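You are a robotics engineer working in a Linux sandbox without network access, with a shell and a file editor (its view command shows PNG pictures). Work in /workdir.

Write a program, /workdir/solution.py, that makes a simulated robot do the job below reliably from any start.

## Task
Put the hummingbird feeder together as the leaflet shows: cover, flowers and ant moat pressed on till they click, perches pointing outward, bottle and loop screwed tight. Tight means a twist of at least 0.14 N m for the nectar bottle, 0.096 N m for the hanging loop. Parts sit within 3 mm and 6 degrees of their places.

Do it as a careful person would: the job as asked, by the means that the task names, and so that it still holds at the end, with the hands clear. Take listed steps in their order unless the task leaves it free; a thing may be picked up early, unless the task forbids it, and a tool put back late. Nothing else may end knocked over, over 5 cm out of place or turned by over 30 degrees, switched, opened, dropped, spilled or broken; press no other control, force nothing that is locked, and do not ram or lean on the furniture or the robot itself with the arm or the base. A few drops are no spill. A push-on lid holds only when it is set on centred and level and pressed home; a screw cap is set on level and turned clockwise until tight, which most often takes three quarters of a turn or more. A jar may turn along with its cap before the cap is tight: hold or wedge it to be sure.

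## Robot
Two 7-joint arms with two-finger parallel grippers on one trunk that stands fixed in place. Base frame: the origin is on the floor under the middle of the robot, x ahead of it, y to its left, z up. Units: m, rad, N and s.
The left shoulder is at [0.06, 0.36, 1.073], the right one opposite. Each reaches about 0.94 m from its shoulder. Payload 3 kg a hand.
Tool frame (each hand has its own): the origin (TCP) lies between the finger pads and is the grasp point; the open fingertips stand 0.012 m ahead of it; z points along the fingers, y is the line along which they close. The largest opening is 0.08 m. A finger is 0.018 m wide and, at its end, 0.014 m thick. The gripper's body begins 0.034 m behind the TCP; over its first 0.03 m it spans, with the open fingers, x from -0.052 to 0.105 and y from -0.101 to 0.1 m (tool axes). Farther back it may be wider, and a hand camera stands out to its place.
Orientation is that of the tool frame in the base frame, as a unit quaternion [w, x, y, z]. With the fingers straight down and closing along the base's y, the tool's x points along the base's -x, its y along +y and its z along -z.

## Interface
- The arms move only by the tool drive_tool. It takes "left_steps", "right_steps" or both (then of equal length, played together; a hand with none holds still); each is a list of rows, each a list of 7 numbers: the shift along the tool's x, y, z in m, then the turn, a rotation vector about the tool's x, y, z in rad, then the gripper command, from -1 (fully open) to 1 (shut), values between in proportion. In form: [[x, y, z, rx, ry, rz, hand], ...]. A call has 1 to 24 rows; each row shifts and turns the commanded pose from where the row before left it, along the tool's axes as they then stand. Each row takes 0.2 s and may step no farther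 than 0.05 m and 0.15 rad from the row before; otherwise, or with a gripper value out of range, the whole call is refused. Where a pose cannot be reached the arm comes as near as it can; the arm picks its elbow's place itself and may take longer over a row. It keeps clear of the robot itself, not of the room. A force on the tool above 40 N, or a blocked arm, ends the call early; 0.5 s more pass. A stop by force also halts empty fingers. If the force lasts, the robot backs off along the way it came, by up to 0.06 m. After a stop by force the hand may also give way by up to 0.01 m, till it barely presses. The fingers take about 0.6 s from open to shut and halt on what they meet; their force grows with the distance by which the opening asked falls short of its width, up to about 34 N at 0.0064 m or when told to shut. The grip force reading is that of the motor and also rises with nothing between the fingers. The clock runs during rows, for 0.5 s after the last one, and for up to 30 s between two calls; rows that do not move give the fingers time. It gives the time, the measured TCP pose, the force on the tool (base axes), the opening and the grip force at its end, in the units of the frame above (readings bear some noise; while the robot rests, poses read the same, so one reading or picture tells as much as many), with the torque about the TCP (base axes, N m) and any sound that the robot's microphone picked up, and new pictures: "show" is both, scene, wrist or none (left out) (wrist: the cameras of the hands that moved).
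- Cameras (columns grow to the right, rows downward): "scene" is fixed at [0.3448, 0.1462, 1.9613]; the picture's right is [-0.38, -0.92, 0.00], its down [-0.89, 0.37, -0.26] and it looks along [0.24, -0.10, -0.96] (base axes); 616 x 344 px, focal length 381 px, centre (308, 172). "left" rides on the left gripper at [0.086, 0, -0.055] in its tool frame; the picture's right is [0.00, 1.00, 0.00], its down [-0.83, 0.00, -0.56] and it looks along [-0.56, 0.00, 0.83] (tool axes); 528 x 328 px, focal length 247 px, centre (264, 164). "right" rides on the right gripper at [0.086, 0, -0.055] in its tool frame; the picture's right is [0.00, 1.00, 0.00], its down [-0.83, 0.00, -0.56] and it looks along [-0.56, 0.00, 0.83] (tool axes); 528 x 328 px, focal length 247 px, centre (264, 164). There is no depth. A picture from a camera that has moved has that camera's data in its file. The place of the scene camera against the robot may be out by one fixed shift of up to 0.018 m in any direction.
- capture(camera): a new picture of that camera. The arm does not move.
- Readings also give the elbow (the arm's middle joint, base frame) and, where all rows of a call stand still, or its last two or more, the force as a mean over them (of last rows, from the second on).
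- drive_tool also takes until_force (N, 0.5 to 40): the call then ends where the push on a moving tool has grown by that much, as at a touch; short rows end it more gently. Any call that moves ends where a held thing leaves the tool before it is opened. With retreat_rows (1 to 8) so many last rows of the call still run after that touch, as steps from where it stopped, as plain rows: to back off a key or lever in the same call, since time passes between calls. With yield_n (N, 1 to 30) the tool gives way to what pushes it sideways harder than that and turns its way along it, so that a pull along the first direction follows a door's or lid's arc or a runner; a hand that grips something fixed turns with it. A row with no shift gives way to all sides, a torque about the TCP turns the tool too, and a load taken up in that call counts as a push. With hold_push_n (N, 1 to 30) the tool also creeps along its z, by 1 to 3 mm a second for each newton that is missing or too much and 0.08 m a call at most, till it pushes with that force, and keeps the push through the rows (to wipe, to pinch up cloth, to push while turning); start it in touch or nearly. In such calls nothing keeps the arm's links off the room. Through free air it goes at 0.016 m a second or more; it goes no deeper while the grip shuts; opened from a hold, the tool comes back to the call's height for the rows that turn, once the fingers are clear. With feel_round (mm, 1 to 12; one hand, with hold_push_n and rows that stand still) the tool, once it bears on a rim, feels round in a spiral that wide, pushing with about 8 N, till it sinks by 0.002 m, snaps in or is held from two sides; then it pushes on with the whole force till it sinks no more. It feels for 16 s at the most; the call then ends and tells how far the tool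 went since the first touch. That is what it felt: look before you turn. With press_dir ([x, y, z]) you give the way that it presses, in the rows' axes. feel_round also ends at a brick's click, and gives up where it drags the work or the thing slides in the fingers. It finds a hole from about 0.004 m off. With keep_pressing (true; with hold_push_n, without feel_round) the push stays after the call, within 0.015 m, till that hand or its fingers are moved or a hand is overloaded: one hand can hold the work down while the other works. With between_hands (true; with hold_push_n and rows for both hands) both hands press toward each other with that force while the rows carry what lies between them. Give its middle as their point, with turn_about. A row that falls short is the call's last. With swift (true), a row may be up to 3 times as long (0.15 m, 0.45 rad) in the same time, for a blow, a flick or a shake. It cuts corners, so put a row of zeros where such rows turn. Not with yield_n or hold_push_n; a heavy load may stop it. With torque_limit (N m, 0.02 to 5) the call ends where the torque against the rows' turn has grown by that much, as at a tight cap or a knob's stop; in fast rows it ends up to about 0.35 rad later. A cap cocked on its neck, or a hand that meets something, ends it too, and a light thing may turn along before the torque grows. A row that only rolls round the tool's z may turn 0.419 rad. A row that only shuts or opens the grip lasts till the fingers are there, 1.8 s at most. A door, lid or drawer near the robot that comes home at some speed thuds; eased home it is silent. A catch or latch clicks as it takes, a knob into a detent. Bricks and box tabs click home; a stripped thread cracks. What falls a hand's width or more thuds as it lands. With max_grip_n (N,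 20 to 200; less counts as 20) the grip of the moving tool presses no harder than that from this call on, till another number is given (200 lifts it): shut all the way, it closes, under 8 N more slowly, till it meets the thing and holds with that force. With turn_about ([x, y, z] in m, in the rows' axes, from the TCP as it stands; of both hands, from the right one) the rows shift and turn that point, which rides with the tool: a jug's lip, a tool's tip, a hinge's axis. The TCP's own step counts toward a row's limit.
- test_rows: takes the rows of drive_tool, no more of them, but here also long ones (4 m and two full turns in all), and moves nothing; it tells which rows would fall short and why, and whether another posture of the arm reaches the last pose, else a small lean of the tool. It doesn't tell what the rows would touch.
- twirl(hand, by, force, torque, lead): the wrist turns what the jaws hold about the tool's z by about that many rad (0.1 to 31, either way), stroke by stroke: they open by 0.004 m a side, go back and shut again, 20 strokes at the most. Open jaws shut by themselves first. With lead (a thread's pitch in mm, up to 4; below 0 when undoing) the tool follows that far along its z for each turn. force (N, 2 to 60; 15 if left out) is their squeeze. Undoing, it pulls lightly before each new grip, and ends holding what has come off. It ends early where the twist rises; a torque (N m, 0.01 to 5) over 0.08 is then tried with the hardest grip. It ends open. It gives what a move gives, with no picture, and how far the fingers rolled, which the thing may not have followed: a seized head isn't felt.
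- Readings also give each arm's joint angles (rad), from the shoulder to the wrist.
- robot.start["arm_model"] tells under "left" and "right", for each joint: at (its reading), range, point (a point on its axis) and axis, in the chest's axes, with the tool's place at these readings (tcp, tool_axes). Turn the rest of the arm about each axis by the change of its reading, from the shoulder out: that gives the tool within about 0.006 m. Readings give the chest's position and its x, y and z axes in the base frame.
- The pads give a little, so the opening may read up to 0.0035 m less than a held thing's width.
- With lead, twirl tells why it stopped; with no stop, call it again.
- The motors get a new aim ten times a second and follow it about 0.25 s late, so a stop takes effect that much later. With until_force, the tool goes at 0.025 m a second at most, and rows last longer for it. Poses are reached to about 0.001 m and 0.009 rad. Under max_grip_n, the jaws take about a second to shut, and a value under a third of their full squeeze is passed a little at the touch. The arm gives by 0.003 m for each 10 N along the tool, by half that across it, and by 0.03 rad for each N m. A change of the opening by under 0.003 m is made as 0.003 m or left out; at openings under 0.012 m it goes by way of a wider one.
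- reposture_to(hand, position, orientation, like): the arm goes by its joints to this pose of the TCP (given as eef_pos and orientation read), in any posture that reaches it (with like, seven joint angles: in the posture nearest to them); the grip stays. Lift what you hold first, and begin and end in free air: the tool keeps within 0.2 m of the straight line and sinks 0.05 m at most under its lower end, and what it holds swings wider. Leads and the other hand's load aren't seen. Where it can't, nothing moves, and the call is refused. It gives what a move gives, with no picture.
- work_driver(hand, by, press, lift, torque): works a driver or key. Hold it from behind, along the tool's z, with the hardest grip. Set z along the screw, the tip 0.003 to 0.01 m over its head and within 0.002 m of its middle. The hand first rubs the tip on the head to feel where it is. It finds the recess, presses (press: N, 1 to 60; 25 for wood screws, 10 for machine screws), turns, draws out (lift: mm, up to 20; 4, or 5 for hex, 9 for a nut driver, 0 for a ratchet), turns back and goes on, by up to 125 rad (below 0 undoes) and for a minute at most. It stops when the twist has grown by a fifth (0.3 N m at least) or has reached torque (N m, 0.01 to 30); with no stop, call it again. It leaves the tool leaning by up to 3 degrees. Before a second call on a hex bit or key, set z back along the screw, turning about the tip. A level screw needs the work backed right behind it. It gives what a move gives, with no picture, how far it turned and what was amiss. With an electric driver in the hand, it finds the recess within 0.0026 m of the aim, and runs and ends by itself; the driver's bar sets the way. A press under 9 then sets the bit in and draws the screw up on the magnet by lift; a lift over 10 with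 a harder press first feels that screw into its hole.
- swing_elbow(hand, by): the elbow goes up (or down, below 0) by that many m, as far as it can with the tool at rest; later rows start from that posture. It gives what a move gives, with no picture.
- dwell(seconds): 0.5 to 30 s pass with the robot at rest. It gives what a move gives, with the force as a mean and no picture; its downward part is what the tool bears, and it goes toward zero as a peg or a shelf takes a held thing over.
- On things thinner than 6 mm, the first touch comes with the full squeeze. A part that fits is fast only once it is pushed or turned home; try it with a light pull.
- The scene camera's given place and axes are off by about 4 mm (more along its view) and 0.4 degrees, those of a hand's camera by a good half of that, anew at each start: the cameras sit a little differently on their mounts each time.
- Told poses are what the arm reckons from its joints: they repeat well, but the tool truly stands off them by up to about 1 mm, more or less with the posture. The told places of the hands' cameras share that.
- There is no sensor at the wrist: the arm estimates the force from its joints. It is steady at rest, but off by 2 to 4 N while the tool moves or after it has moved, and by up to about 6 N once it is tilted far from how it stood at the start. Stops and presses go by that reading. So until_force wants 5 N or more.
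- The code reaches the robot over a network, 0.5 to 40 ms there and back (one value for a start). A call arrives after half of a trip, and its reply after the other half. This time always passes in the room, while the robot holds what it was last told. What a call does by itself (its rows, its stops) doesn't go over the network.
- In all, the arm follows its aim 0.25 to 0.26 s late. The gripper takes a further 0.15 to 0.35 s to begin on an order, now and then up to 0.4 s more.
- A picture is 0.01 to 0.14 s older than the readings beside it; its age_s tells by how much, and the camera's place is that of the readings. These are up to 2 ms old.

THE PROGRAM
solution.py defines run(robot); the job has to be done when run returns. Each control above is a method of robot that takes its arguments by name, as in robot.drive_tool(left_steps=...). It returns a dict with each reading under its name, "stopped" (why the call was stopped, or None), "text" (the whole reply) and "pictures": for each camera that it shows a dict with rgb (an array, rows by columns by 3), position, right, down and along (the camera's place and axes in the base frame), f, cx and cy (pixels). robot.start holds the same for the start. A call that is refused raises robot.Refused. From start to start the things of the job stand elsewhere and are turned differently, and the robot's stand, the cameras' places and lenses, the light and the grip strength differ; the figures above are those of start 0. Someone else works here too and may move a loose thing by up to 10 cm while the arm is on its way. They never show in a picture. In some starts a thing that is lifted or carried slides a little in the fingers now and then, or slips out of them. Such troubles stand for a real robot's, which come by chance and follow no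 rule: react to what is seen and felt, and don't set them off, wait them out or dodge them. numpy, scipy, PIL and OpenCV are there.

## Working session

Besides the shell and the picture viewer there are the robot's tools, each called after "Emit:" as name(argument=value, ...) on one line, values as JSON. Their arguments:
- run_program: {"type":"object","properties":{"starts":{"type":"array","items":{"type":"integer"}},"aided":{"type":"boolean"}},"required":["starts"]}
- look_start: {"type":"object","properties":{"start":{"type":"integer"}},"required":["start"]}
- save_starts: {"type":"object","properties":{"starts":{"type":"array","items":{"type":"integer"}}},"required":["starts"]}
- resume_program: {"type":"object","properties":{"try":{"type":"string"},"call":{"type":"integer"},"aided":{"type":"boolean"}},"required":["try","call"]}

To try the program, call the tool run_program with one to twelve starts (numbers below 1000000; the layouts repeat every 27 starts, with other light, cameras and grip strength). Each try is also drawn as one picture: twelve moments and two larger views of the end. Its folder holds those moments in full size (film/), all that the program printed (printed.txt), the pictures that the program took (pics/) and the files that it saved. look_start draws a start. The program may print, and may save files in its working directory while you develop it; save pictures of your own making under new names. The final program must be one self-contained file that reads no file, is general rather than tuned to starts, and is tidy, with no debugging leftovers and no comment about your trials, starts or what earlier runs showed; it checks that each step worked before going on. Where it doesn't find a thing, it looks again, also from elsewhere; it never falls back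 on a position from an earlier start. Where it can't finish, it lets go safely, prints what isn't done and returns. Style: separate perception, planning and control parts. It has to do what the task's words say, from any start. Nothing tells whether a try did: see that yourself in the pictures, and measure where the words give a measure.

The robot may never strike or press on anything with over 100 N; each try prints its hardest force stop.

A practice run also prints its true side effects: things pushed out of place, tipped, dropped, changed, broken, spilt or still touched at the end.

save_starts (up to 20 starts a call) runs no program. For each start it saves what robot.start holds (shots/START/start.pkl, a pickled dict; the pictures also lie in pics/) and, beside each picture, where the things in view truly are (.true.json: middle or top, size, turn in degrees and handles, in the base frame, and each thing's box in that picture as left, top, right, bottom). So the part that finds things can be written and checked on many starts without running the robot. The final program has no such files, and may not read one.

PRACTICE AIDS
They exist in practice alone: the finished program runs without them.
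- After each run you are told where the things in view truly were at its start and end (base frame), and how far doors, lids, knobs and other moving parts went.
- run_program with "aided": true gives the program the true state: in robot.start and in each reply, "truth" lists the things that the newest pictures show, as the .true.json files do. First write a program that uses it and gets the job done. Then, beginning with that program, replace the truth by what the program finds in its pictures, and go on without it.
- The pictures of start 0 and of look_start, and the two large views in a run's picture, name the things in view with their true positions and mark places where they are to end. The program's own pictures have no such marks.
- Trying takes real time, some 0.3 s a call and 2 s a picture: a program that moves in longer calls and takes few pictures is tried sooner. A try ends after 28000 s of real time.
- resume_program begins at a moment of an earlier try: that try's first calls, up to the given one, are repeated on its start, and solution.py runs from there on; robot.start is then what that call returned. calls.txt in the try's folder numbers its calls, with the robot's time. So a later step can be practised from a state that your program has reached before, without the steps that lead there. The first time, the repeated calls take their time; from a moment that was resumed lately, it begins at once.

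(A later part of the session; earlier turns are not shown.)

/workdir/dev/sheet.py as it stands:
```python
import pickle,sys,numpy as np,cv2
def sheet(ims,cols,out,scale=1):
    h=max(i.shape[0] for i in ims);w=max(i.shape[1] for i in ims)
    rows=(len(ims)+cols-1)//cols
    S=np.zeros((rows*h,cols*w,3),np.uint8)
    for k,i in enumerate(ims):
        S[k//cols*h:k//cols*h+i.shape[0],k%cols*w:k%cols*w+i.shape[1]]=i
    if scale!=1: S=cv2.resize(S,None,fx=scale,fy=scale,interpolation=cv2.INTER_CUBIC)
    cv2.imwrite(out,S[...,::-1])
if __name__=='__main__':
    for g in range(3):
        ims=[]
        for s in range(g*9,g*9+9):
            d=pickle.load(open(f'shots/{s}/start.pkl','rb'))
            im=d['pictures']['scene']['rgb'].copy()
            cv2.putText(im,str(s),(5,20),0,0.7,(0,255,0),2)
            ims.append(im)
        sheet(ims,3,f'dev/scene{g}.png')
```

```bash
cd /workdir && cat dev/src/20_perception.py && cat dev/t1.py dev/sv.py
```

```text
# ======================================================================================
# Perception
# ======================================================================================

class Trouble(Exception):
    """A step that cannot be done as things stand."""


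class View:
    """A picture of a hand camera, with the pose of the camera and of the fingers in it."""

    def __init__(self, rgb, focal, centre, camera, fingers):
        self.rgb, self.focal, self.camera, self.fingers = rgb, focal, camera, fingers
        self.centre = np.array(centre) - 0.5
        self.white = np.median(rgb[::4, ::4].reshape(-1, 3), axis=0)

    @property
    def eye(self):
        return self.camera[:3, 3]

    def local(self, points):
        return (points - self.eye) @ self.camera[:3, :3]

    def project(self, points):
        local = self.local(points)
        return local[..., :2] / np.maximum(local[..., 2:], 0.005) * self.focal + self.centre

    def rays(self, pixels):
        return np.c_[(pixels - self.centre) / self.focal, np.ones(len(pixels))] @ self.camera[:3, :3].T

    def at_height(self, pixels, height):
        rays = self.rays(pixels)
        return self.eye + rays * ((height - self.eye[2]) / np.minimum(rays[:, 2:], -1e-3))

    def shows(self, pixels, border=2):
        return ((pixels >= border) & (pixels < np.array(self.rgb.shape[1::-1]) - 1 - border)).all(axis=-1)

    def mask(self, shapes, grow=0):
        return fill(self.rgb.shape[:2], [self.project(shape) for shape in shapes], grow)

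    @cached_property
    def finger_mask(self):
        return self.mask(self.fingers, grow=2)

    def balance_on(self, top):
        """Takes the colour of the top as white."""
        pixels = self.project(top.free_points)
        pixels = pixels[self.shows(pixels)].round().astype(int)
        pixels = pixels[~self.finger_mask[pixels[:, 1], pixels[:, 0]]]
        colours = self.rgb[pixels[:, 1], pixels[:, 0]].astype(float)
        colours = colours[colours.min(axis=1, initial=255) > 0.55 * colours.max(axis=1, initial=0)]
        if len(colours) > 30:
            self.white = np.median(colours, axis=0)
            self.__dict__.pop("balanced", None)

    @cached_property
    def balanced(self):
        return cv2.GaussianBlur(self.rgb.astype(np.float32), (0, 0), 0.6) / np.maximum(self.white, 1).astype(np.float32)


def fill(size, polygons, grow=0):
    """The mask of the convex hulls of some sets of pixels."""
    mask = np.zeros(size, np.uint8)
    for pixels in polygons:
        corners = np.round(np.clip(pixels, -8000, 8000) * 16).astype(np.int32)
        cv2.fillConvexPoly(mask, cv2.convexHull(corners), 1, cv2.LINE_8, 4)
    if grow:
        mask = cv2.dilate(mask, disc(grow))
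    return mask.astype(bool)


def disc(radius):
    return cv2.getStructuringElement(cv2.MORPH_ELLIPSE, (2 * radius + 1,) * 2)


def sample(image, pixels):
    pixels = pixels.astype(np.float32)
    return cv2.remap(image, pixels[..., 0], pixels[..., 1], cv2.INTER_LINEAR, borderMode=cv2.BORDER_REPLICATE)


def contrast(colours, colour):
    """A measure that is higher on a thing of this colour than beside it."""
    r, g, b = np.moveaxis(colours, -1, 0)
    if colour == "black":
        return -colours.max(axis=-1)
    return {"red": r - g, "yellow": g - b, "green": g - r, "clear": 2.5 * b - 1.5 * r}[colour]


def hue_maps(image):
    """For red, yellow and green: from -1 where the image is not of that colour to 1 where it is."""
    r, g, b = cv2.split(image)
    redness, yellowness = (r - g) / (r + g + 0.08), (g - b) / (g + b + 0.08)
    maps = {"red": redness - 0.40, "green": -redness - 0.14,
            "yellow": np.minimum(yellowness - 0.33, 0.16 - np.abs(redness - 0.08))}
    return {colour: np.clip(value / 0.07, -1, 1) for colour, value in maps.items()}


# ---------------------------------------------------------------- the top and the leaflet

class Top:
    """The top of the dresser: a level rectangle with a wall behind it and the leaflet on it."""

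    WALL_GAP = 0.012

    def __init__(self, pose, depth, width, leaflet):
        self.pose = pose                    # at the front right corner, x to the back, y to the left
        self.size = np.array([depth, width])
        self.leaflet = leaflet              # the corners of the sheet, foot first

    @property
    def height(self):
        return self.pose[2, 3]

    def local(self, points):
        return (points - self.pose[:3, 3]) @ self.pose[:3, :3]

    def inset(self, points):
        """How far points lie within the edges."""
        local = self.local(points)[..., :2]
        return np.minimum(local, self.size - local).min(axis=-1)

    def leaflet_gap(self, points):
        """How far points lie from the part of the top that the leaflet stands over."""
        corners, local = self.local(self.leaflet)[:, :2], self.local(points)[..., :2]
        return np.linalg.norm(local - np.clip(local, corners.min(axis=0), corners.max(axis=0)), axis=-1)

    def grid(self, step):
        xs, ys = (np.arange(step, size, step) for size in self.size)
        return moved(self.pose, box(xs, ys, (0,)))

    @cached_property
    def free_points(self):
        points = self.grid(0.01)
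        return points[self.leaflet_gap(points) > 0.01]

    def leaflet_cloud(self):
        foot_a, foot_b, head_b, head_a = self.leaflet
        rows = np.linspace([foot_a, foot_b], [head_a, head_b], 34)
        back = np.linspace([head_a, head_b], [head_a, head_b] * np.array([1, 1, 0]) + self.height * Z, 20)
        sides = np.linspace(rows[:, :], rows[:, :] * (1, 1, 0) + self.height * Z, 16)
        return np.vstack([np.linspace(rows[:, 0], rows[:, 1], 42).reshape(-1, 3), back.reshape(-1, 3),
                          sides.reshape(-1, 3)])


def find_top_height(views):
    """The height at which the yellow and green specks of different views fall on each other."""
    specks = []
    for view in views:
        maps = hue_maps(view.balanced)
        mask = ((maps["yellow"] > 0) | (maps["green"] > 0)) & ~view.finger_mask
        _, _, stats, centres = cv2.connectedComponentsWithStats(mask.astype(np.uint8))
        specks.append(centres[1:][stats[1:, cv2.CC_STAT_AREA] > 25])
    heights = np.arange(0.5, min(view.eye[2] for view in views) - 0.15, 0.002)
    votes = np.zeros(len(heights))
    for k, height in enumerate(heights):
        points = [view.at_height(pixels, height) for view, pixels in zip(views, specks)]
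        for a, b in itertools.combinations(points, 2):
            votes[k] += np.exp(-((a[:, None] - b) ** 2).sum(axis=2) / 0.006 ** 2).sum()
    if votes.max() < 5:
        raise Trouble("the parts are not in sight")
    return heights[votes.argmax()] - 0.010


def triangulate_marks(views):
    """Points in space whose marks are recognised in two views."""
    finder, matcher = cv2.SIFT_create(contrastThreshold=0.02), cv2.BFMatcher()
    marks = [finder.detectAndCompute(cv2.cvtColor(view.rgb, cv2.COLOR_RGB2GRAY), (~view.finger_mask).astype(np.uint8))
             for view in views]
    points = [np.zeros((0, 3))]
    for (a, (keys_a, codes_a)), (b, (keys_b, codes_b)) in itertools.combinations(zip(views, marks), 2):
        if min(len(keys_a), len(keys_b)) < 3 or np.linalg.norm(a.eye - b.eye) < 0.08:
            continue
        pairs = [m for m, second in matcher.knnMatch(codes_a, codes_b, 2) if m.distance < 0.8 * second.distance]
        if not pairs:
            continue
        rays_a = a.rays(np.array([keys_a[m.queryIdx].pt for m in pairs]))
        rays_b = b.rays(np.array([keys_b[m.trainIdx].pt for m in pairs]))
        across = np.cross(rays_a, rays_b)
        size = np.maximum((across ** 2).sum(axis=1), 1e-9)
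        depth = (np.cross(b.eye - a.eye, rays_b) * across).sum(axis=1) / size
        miss = np.abs(across @ (b.eye - a.eye)) / np.sqrt(size)
        points.append((a.eye + rays_a * depth[:, None])[(miss < 0.006) & (depth > 0.1) & (depth < 1)])
    return np.vstack(points)


def find_leaflet(views, height):
    """The corners of the leaning sheet, a little oversize, from the plane that most marks lie in."""
    points = triangulate_marks(views)
    points = points[points[:, 2] > height + 0.025]
    best = np.zeros(len(points), bool)
    for a, b, c in np.random.default_rng(0).choice(points, (400, 3)) if len(points) else ():
        normal = unit(np.cross(b - a, c - a))
        near = np.abs((points - a) @ normal) < 0.006
        if 0.2 < abs(normal[2]) < 0.9 and near.sum() > best.sum():
            best = near
    if best.sum() < 20:
        raise Trouble("the leaflet is not in sight")
    middle = points[best].mean(axis=0)
    normal = np.linalg.svd(points[best] - middle, full_matrices=False)[2][2]
    across = unit(np.cross(Z, normal))
    upward = np.cross(normal, across)
    sideways = np.sort((points[best] - middle) @ across)
    left, right = sideways[1] - 0.025, sideways[-2] + 0.025
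    foot, head = ((z - middle[2]) / upward[2] for z in (height, max(points[best, 2].max(), height + 0.27)))
    return np.array([middle + s * across + u * upward
                     for s, u in ((left, foot), (right, foot), (right, head), (left, head))])


def find_top(views):
    """The top, whose edges are the first steps to the dark band on the way out from its middle."""
    height = find_top_height(views)
    leaflet = find_leaflet(views, height)
    foot = leaflet[:2].mean(axis=0)
    step, xs, ys = 0.003, np.arange(-0.5, 0.5, 0.003), np.arange(-1.0, 1.0, 0.003)

    def steps(yaw):
        """Logarithms of the blue channel on the plane, for each view, in a frame at the leaflet's foot."""
        points = moved(frame(foot) @ turn(Z, yaw), box(xs, ys, (0,))).reshape(len(xs), len(ys), 3)
        layers = []
        for view in views:
            pixels = view.project(points)
            hidden = sample((view.finger_mask | view.mask([leaflet])).astype(np.float32), pixels) > 0
            layers.append(np.where(view.shows(pixels) & ~hidden, np.log(sample(view.balanced[..., 2], pixels) + 0.05),
                                   np.nan))
        return np.array(layers)

    def profile(layers, axis):
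        """The mean fall of brightness along an axis, across each line."""
        fall = np.moveaxis(layers, axis + 1, 0)
        fall = np.clip(fall[:-2] - fall[2:], -0.6, 0.6)
        return np.nansum(fall, axis=(1, 2)) / (np.isfinite(fall).sum(axis=(1, 2)) + 40)

    def edge(falls, places, start, way):
        order = np.arange(len(falls))[::way]
        order = order[(places[order + 1] - start) * way > 0]
        strong = way * falls[order] > 0.5 * (way * falls[order]).max()
        first = order[strong.argmax():][:4]
        return places[first[(way * falls[first]).argmax()] + 1]

    lean = azimuth(leaflet[3] - leaflet[0])
    near = np.abs(ys - np.clip(ys, -0.4, 0.1)) == 0
    yaw = max(lean + np.arange(-3, 3.1, 1.0), key=lambda a: -profile(steps(a)[:, :, near], 0).min())
    layers = steps(yaw)
    front = edge(profile(layers[:, :, near], 0), xs, -0.02, -1)
    falls = profile(layers[:, (xs > front + 0.01) & (xs < -0.01)], 1)
    right, left = edge(falls, ys, 0, -1), edge(falls, ys, 0, 1)
    back = edge(profile(layers[:, :, (ys > right + 0.01) & (ys < left - 0.01)], 0), xs, 0.05, 1)
    pose = frame(foot) @ turn(Z, yaw) @ frame((front, right, 0))
    return Top(pose, back - front + step, left - right, leaflet)


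# ---------------------------------------------------------------- finding parts on the top

Sighting = namedtuple("Sighting", "kind pose quality weight")


class Plan:
    """A view thrown onto the plane of the top, with a map for each colour. Unseen ground counts as 0."""

    STEP, BORDER = 0.0015, 0.12

    def __init__(self, view, top, hiding=()):
        self.view, self.top = view, top
        xs, ys = (np.arange(-self.BORDER, size + self.BORDER, self.STEP) for size in top.size)
        points = moved(top.pose, np.stack(np.meshgrid(xs, ys, [0.0]), axis=-1)[:, :, 0])
        pixels = view.project(points)
        hidden = view.finger_mask | view.mask([top.leaflet, *hiding], grow=2)
        self.seen = view.shows(pixels) & (sample(hidden.astype(np.float32), pixels) == 0)
        self.on_top = self.seen & (top.inset(points) > 0.003)
        image = sample(view.balanced, pixels)
        self.maps = hue_maps(image)
        coloured = cv2.dilate((np.maximum.reduce(list(self.maps.values())) > 0).astype(np.uint8), disc(2)) > 0
        light = np.where(self.on_top, image.max(axis=2), 0)
        ground = cv2.morphologyEx(light, cv2.MORPH_CLOSE, np.ones((31, 31), np.uint8))
        self.maps["black"] = np.clip((0.55 - light / (ground + 0.01)) / 0.1, -1, 1) * (self.on_top & ~coloured)
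        self.maps["clear"] = self._clear_map(image, coloured)
        self.maps = {colour: (value * self.seen).astype(np.float32) for colour, value in self.maps.items()}

    def _clear_map(self, image, coloured):
        """The bottle is bluer than the ground about it."""
        r, _, b = cv2.split(cv2.GaussianBlur(image, (0, 0), 1.5))
        blue = (b - r) / (b + r + 0.08)
        weight = (self.on_top & ~coloured & (b > 0.4)).astype(np.float32)
        ground = 0
        for _ in range(3):
            ground = cv2.blur(blue * weight, (161, 161)) / (cv2.blur(weight, (161, 161)) + 1e-4)
            weight *= blue - ground < 0.02
        return np.clip((blue - ground - 0.02) / 0.02, -1, 1) * ~coloured

    def cells(self, points):
        """Where points appear in the plan."""
        eye = self.view.eye
        scale = (self.top.height - eye[2]) / np.minimum(points[:, 2:] - eye[2], -0.005)
        return (self.top.local(eye + (points - eye) * scale)[:, :2] + self.BORDER) / self.STEP

    def point(self, cell, height):
        ground = moved(self.top.pose, np.append(np.asarray(cell) * self.STEP - self.BORDER, 0))
        return ground + (self.view.eye - ground) * height / (self.view.eye[2] - self.top.height)

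    def cover(self, parts, grow=0):
        return fill(self.seen.shape, [self.cells(solid.points) for part in parts for solid in part.solids()], grow)

    def match(self, parts, slack, ignored=None):
        """How well parts agree with the maps at the best shift within the slack: score, area, seen area, shift."""
        solids = sorted((solid for part in parts for solid in part.solids() if solid.colour in self.maps),
                        key=lambda solid: solid.points[:, 2].mean())
        cells = [self.cells(solid.points) for solid in solids]
        low = np.floor(np.vstack(cells).min(axis=0)).astype(int)
        size = np.ceil(np.vstack(cells).max(axis=0)).astype(int) - low + 1
        if size.max() > 400:
            return 0, 1, 0, np.zeros(3)
        labels, colours = np.zeros(size[::-1], np.uint8), sorted({solid.colour for solid in solids})
        for solid, corners in zip(solids, cells):
            labels[fill(labels.shape, [corners - low])] = colours.index(solid.colour) + 1
        slack = round(slack / self.STEP)
        score = seen = 0
        for label, colour in enumerate(colours, 1):
            stencil = (labels == label).astype(np.float32)
            image = window(self.maps[colour], low - slack, size + 2 * slack)
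            if ignored is not None:
                image = image * (1 - window(ignored, low - slack, size + 2 * slack))
            emphasis = 4 if colour == "red" and colours[0] == "clear" and len(parts) == 1 else 1
            score = score + emphasis * cv2.matchTemplate(image, stencil, cv2.TM_CCORR)
            seen = seen + cv2.matchTemplate((image != 0).astype(np.float32), stencil, cv2.TM_CCORR)
        row, column = np.unravel_index(score.argmax(), score.shape)
        rise = np.mean([solid.points[:, 2].mean() for solid in solids]) - self.top.height
        shift = self.point((column, row), rise) - self.point((slack, slack), rise)
        return score[row, column], np.count_nonzero(labels), seen[row, column], shift

    def blobs(self, colour, ignored):
        """The middles of the patches of a colour."""
        mask = ((self.maps[colour] > 0) & ~ignored).astype(np.uint8)
        if colour == "clear":
            mask = cv2.morphologyEx(cv2.morphologyEx(mask & self.on_top, cv2.MORPH_CLOSE, disc(3)), cv2.MORPH_OPEN, disc(6))
        patches = cv2.dilate(mask, disc(2))
        count, labels, _, centres = cv2.connectedComponentsWithStats(patches)
        areas = np.bincount(labels.ravel(), mask.ravel(), count) * self.STEP ** 2
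        least = {"red": 20e-4, "clear": 12e-4, "green": 6e-4, "yellow": 1.5e-4, "black": 1.2e-4}[colour]
        return [centre for centre, area in zip(centres[1:], areas[1:]) if area > least]

    def identify(self, kind, cell, ignored):
        """The best pose for a part of this kind at a patch."""
        middle = moved(kind.rest, kind.cloud).mean(axis=0)
        spot = self.point(cell, middle[2]) * (1, 1, 0) + self.top.height * Z
        slack = 0.008 + 0.35 * kind.radius

        def attempt(yaw):
            pose = frame(spot) @ turn(Z, yaw) @ frame(-middle * (1, 1, 0)) @ kind.rest
            score, area, seen, shift = self.match([Part(kind, pose)], slack, ignored)
            return score, yaw, area, seen, shifted(pose, shift)

        step = kind.symmetry / (18 if kind.symmetry == 360 else 9)
        best = max(map(attempt, np.arange(0, kind.symmetry, step) if step else [0]), key=lambda item: item[0])
        if step:
            best = max(best, *map(attempt, best[1] + step * np.array([-0.5, -0.25, 0.25, 0.5])), key=lambda item: item[0])
        score, _, area, seen, pose = best
        return score, Sighting(kind, pose, score / max(seen, 0.5 * area), score / area)

    def sightings(self, known=(), kinds=KINDS):
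        """The parts that the view shows besides those known."""
        ignored, found = self.cover(known, grow=3), []
        for colour in dict.fromkeys(kind.colour for kind in kinds):
            for cell in self.blobs(colour, ignored):
                if self.top.inset(self.point(cell, 0.015)) < -0.01:
                    continue
                _, sighting = max((self.identify(kind, cell, ignored) for kind in KINDS if kind.colour == colour),
                                  key=lambda item: item[0])
                if sighting.quality > 0.2 and sighting.kind in kinds:
                    distance = np.linalg.norm(sighting.pose[:3, 3] - self.view.eye)
                    found.append(sighting._replace(weight=sighting.weight / distance ** 0.5))
        return found


def window(image, low, size):
    """A cut-out of an image, zero beyond its borders."""
    shift = np.array([[1, 0, -low[0]], [0, 1, -low[1]]], np.float32)
    source = image.view(np.uint8) if image.dtype == bool else image
    return cv2.warpAffine(source, shift, tuple(int(n) for n in size), flags=cv2.INTER_NEAREST).astype(np.float32)


def merge(sightings, wanted):
    """Parts from the sightings of several views: of each kind the wanted number, the best supported first."""
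    groups = []
    for sighting in sorted(sightings, key=lambda item: -item.weight):
        spot = moved(sighting.pose, sighting.kind.cloud.mean(axis=0))
        near = [group for centre, group in groups if group[0].kind.colour == sighting.kind.colour
                and apart(centre, spot) < max(0.02, 0.7 * sighting.kind.radius)]
        if near:
            near[0].append(sighting)
        else:
            groups.append((spot, [sighting]))
    votes = []
    for _, group in groups:
        kind = max(KINDS, key=lambda kind: sum(item.weight ** 3 for item in group if item.kind is kind))
        votes.append((sum(item.weight for item in group), next(item for item in group if item.kind is kind)))
    votes.sort(key=lambda vote: -vote[0])
    return [Part(kind, item.pose) for kind, count in wanted.items()
            for item in [item for _, item in votes if item.kind is kind][:count]]


# ---------------------------------------------------------------- measuring a pose from outlines

Fit = namedtuple("Fit", "motion mount support points")

ON_TOP = (0.01, 0.01, 0, 0, 0, 0.3)     # how far a pose may be off: along x, y, z and about them (rad)


def outline(view, solids):
    """Samples of the sharp outlines that no other of the solids covers: points, pixels, normals, colours."""
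    samples, normals, offsets, starts = [], [], [], [0]
    for index, solid in enumerate(solids):
        pixels = view.project(solid.points)
        order = cv2.convexHull(pixels.astype(np.float32), returnPoints=False)[:, 0]
        corners, points = pixels[order], solid.points[order]
        sides = np.roll(corners, -1, axis=0) - corners
        lengths = np.maximum(np.linalg.norm(sides, axis=1), 1e-9)
        outward = sides[:, ::-1] * (1, -1) / lengths[:, None]
        normals.append(outward)
        offsets.append((corners * outward).sum(axis=1))
        starts.append(starts[-1] + len(corners))
        if solid.sharp:
            ends = np.cumsum(lengths)
            along = np.arange(0.7, ends[-1], max(1.5, ends[-1] / 300))
            k = np.searchsorted(ends, along)
            share = (1 - (ends[k] - along) / lengths[k])[:, None]
            samples.append((points[k] + (np.roll(points, -1, axis=0) - points)[k] * share, outward[k],
                            np.full(len(k), index)))
    points, outward, owner = (np.concatenate(column) for column in zip(*samples))
    pixels = view.project(points)
    free = view.shows(pixels, 3)
    for gap in (0.2, 2.0):
        outside = np.maximum.reduceat((pixels + gap * outward) @ np.vstack(normals).T - np.concatenate(offsets),
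                                      starts[:-1], axis=1) > 0
        outside[np.arange(len(owner)), owner] = True
        free &= outside.all(axis=1)
    return points[free], pixels[free], outward[free]


def clutter(view, others, colour):
    """For each pixel the height up to which an outline of this colour cannot be trusted there."""
    heights = np.zeros(view.rgb.shape[:2], np.float32)
    solids = [(np.inf if solid.colour == colour else solid.points[:, 2].max(), solid.points)
              for part in others if view.local(part.position)[2] > 0 for solid in part.solids()]
    for height, points in sorted(solids, key=lambda item: item[0]):
        corners = np.round(np.clip(view.project(points), -8000, 8000)).astype(np.int32)
        cv2.fillConvexPoly(heights, cv2.convexHull(corners), min(float(height), 9.0))
    return np.where(view.finger_mask, 9.0, cv2.dilate(heights, disc(2)))


def find_edges(view, colour, pixels, outward, reach):
    """Along each normal, the offset and the strength of the nearest strong step down in contrast."""
    along = np.arange(-reach - 1, reach + 1.01, 0.5)
    lines = pixels[:, None] + outward[:, None] * along[:, None]
    sideways = outward[:, None, ::-1] * (0.7, -0.7)
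    profiles = sum(contrast(sample(view.balanced, lines + k * sideways), colour) for k in (-1, 0, 1)) / 3
    fall, places = profiles[:, :-3] - profiles[:, 3:], (along[:-3] + along[3:]) / 2
    k = (fall * np.exp(-0.5 * (places / (1.2 * reach)) ** 2)).argmax(axis=1).clip(1, len(places) - 2)
    before, peak, after = (fall[np.arange(len(k)), k + step] for step in (-1, 0, 1))
    fine = np.clip(0.5 * (before - after) / np.minimum(before - 2 * peak + after, -1e-6), -1, 1)
    return places[k] + 0.5 * fine, np.where(peak >= 0.8 * np.maximum(before, after), peak, 0)


def fit_outlines(views, parts, others, pivot, spread=ON_TOP, reaches=(8, 5, 3, 2, 2), mount_spread=(0,) * 6):
    """The rigid motion that lays the parts' outlines on the edges in the views.

    The spreads tell how far the parts (in the pivot's frame) and the camera's mount may be off.
    Support is the share of the outlines that lies on an edge afterwards.
    """
    solids = [solid for part in parts for solid in part.solids()]
    colours = sorted({solid.colour for solid in solids if solid.sharp})
    limits = {(view, colour): clutter(view, list(others) + [part for part in parts if part.kind.colour != colour
                                                            and len(parts) > 1], colour)
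              for view in views for colour in colours}
    spreads, state = np.array([*spread, *mount_spread], float), np.zeros(12)
    cameras = [view.camera for view in views]
    support = count = 0
    for reach in (*reaches, None):
        motion = pivot @ frame(state[:3], rotation(state[3:6])) @ inverse(pivot)
        mount = frame(state[6:9], rotation(state[9:]))
        rows, offsets, strengths = [np.zeros((0, 12))], [np.zeros(0)], [np.zeros(0)]
        for view, camera in zip(views, cameras):
            view.camera = camera @ mount
            for colour in colours:
                points, pixels, outward = outline(view, [solid._replace(points=moved(motion, solid.points))
                                                         for solid in solids if solid.colour == colour])
                column, row = pixels.round().astype(int).T
                keep = limits[view, colour][row, column] < points[:, 2] + 0.001
                points, pixels, outward = points[keep], pixels[keep], outward[keep]
                if not len(points):
                    continue
                offset, strength = find_edges(view, colour, pixels, outward, reach or 2)
                local = view.local(points)
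                slope = np.c_[outward, -(outward * local[:, :2]).sum(axis=1) / local[:, 2]] * view.focal / local[:, 2:]
                pull = slope @ view.camera[:3, :3].T
                lever = points - moved(motion, pivot[:3, 3])
                rows.append(np.c_[pull @ pivot[:3, :3], np.cross(lever, pull) @ pivot[:3, :3],
                                  -slope, -np.cross(local, slope)])
                offsets.append(offset)
                strengths.append(strength / max(0.3 * np.percentile(strength, 75), 0.025))
            view.camera = camera
        rows, offsets, found = np.vstack(rows) * spreads, np.concatenate(offsets), np.concatenate(strengths) > 1
        count, support = len(found), np.sum(found & (np.abs(offsets) < 0.9)) / max(len(found), 1)
        if reach is None or found.sum() < 8:
            break
        rows, offsets, step = rows[found], offsets[found], np.zeros(12)
        prior = state / np.maximum(spreads, 1e-12)
        for scale in (reach / 2, reach / 4, reach / 5):
            weights = 0.5 / (1 + ((offsets - rows @ step) / scale) ** 2)
            step = np.linalg.solve(rows.T * weights @ rows + np.eye(12), rows.T * weights @ offsets - prior)
        state += step * spreads
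    return Fit(motion, mount, support, count)


import sys,time; sys.path.insert(0,'/workdir/dev')
from sv import *
from prog import *
def mkview(p,r=None,h=None):
    r=r or p['reply']; h=h or p['hand']; q=r[h+'_orientation']
    tool=frame(r[h+'_eef_pos'],Rotation.from_quat([*q[1:],q[0]]).as_matrix())
    return View(p['rgb'],p['f'],(p['cx'],p['cy']),frame(p['position'],np.c_[p['right'],p['down'],p['along']]),[moved(tool,s) for s in finger_shapes(r[h+'_width'])])
def truth_foot(t):
    k=[k for k in KINDS if k.name in t['name']]
    if not k: return None
    k=k[0]; c=np.array(t['centre']); yaw=t['yaw']
    if k is PERCH: c=c-polar(0.011,yaw)
    if k is FLOWER: yaw-=90
    if k is BOTTLE or k is LOOP: yaw-=90
    return k,c,yaw
def report(parts,T):
    out=[]
    for t in T:
        a=truth_foot(t)
        if not a: continue
        k,c,yaw=a; cand=[p for p in parts if p.kind is k]
        if not cand: out.append(k.name+':MISSING'); continue
        p=min(cand,key=lambda p:apart(p.footing[:3,3],c)); f=p.footing
        out.append('%s:%.0f,%.0f'%(k.name[:3],1000*apart(f[:3,3],c),wrapped(azimuth(f[:3,0])-yaw,k.symmetry) if k.symmetry else 0))
    return ' '.join(sorted(out))
if __name__=='__main__':
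  for s in STARTS:
    P,T=survey(s); V=[mkview(p) for p in P]; L=np.array([t for t in T if 'leaflet' in t['name']][0]['centre']); t0=time.time()
    top=find_top(V); t1=time.time()
    print(s,'h %.4f'%top.height,'yaw %.1f'%azimuth(top.pose[:3,0]),'corner',np.round(top.pose[:2,3]-L[:2],3),'size',np.round(top.size,3),'leaf',np.round(top.leaflet[:3,:2]-L[:2],3).ravel(),'%.1fs'%(t1-t0))
    S=[]
    for v in V: v.balance_on(top); S+=Plan(v,top).sightings()
    parts=merge(S,{k:k.count for k in KINDS}); print('    ',len(S),report(parts,T),'%.1fs'%(time.time()-t1))
import pickle,glob,numpy as np,cv2,sys
sys.path.insert(0,'/workdir/dev')
from sheet import sheet
STARTS=[0,3,4,8,11,13,19,22,25,17,20,12]
def survey(s):
    out=pickle.load(open(f'/workdir/runs/021_start{s}/survey.pkl','rb')); P=[];T={}
    for r in out:
        for h in ('left','right'):
            p=dict(r['pictures'][h]); p['hand']=h; p['reply']=r; P.append(p)
        for t in r['truth']: T[(t['name'],tuple(t['centre']))]=t
    return P,list(T.values())
```

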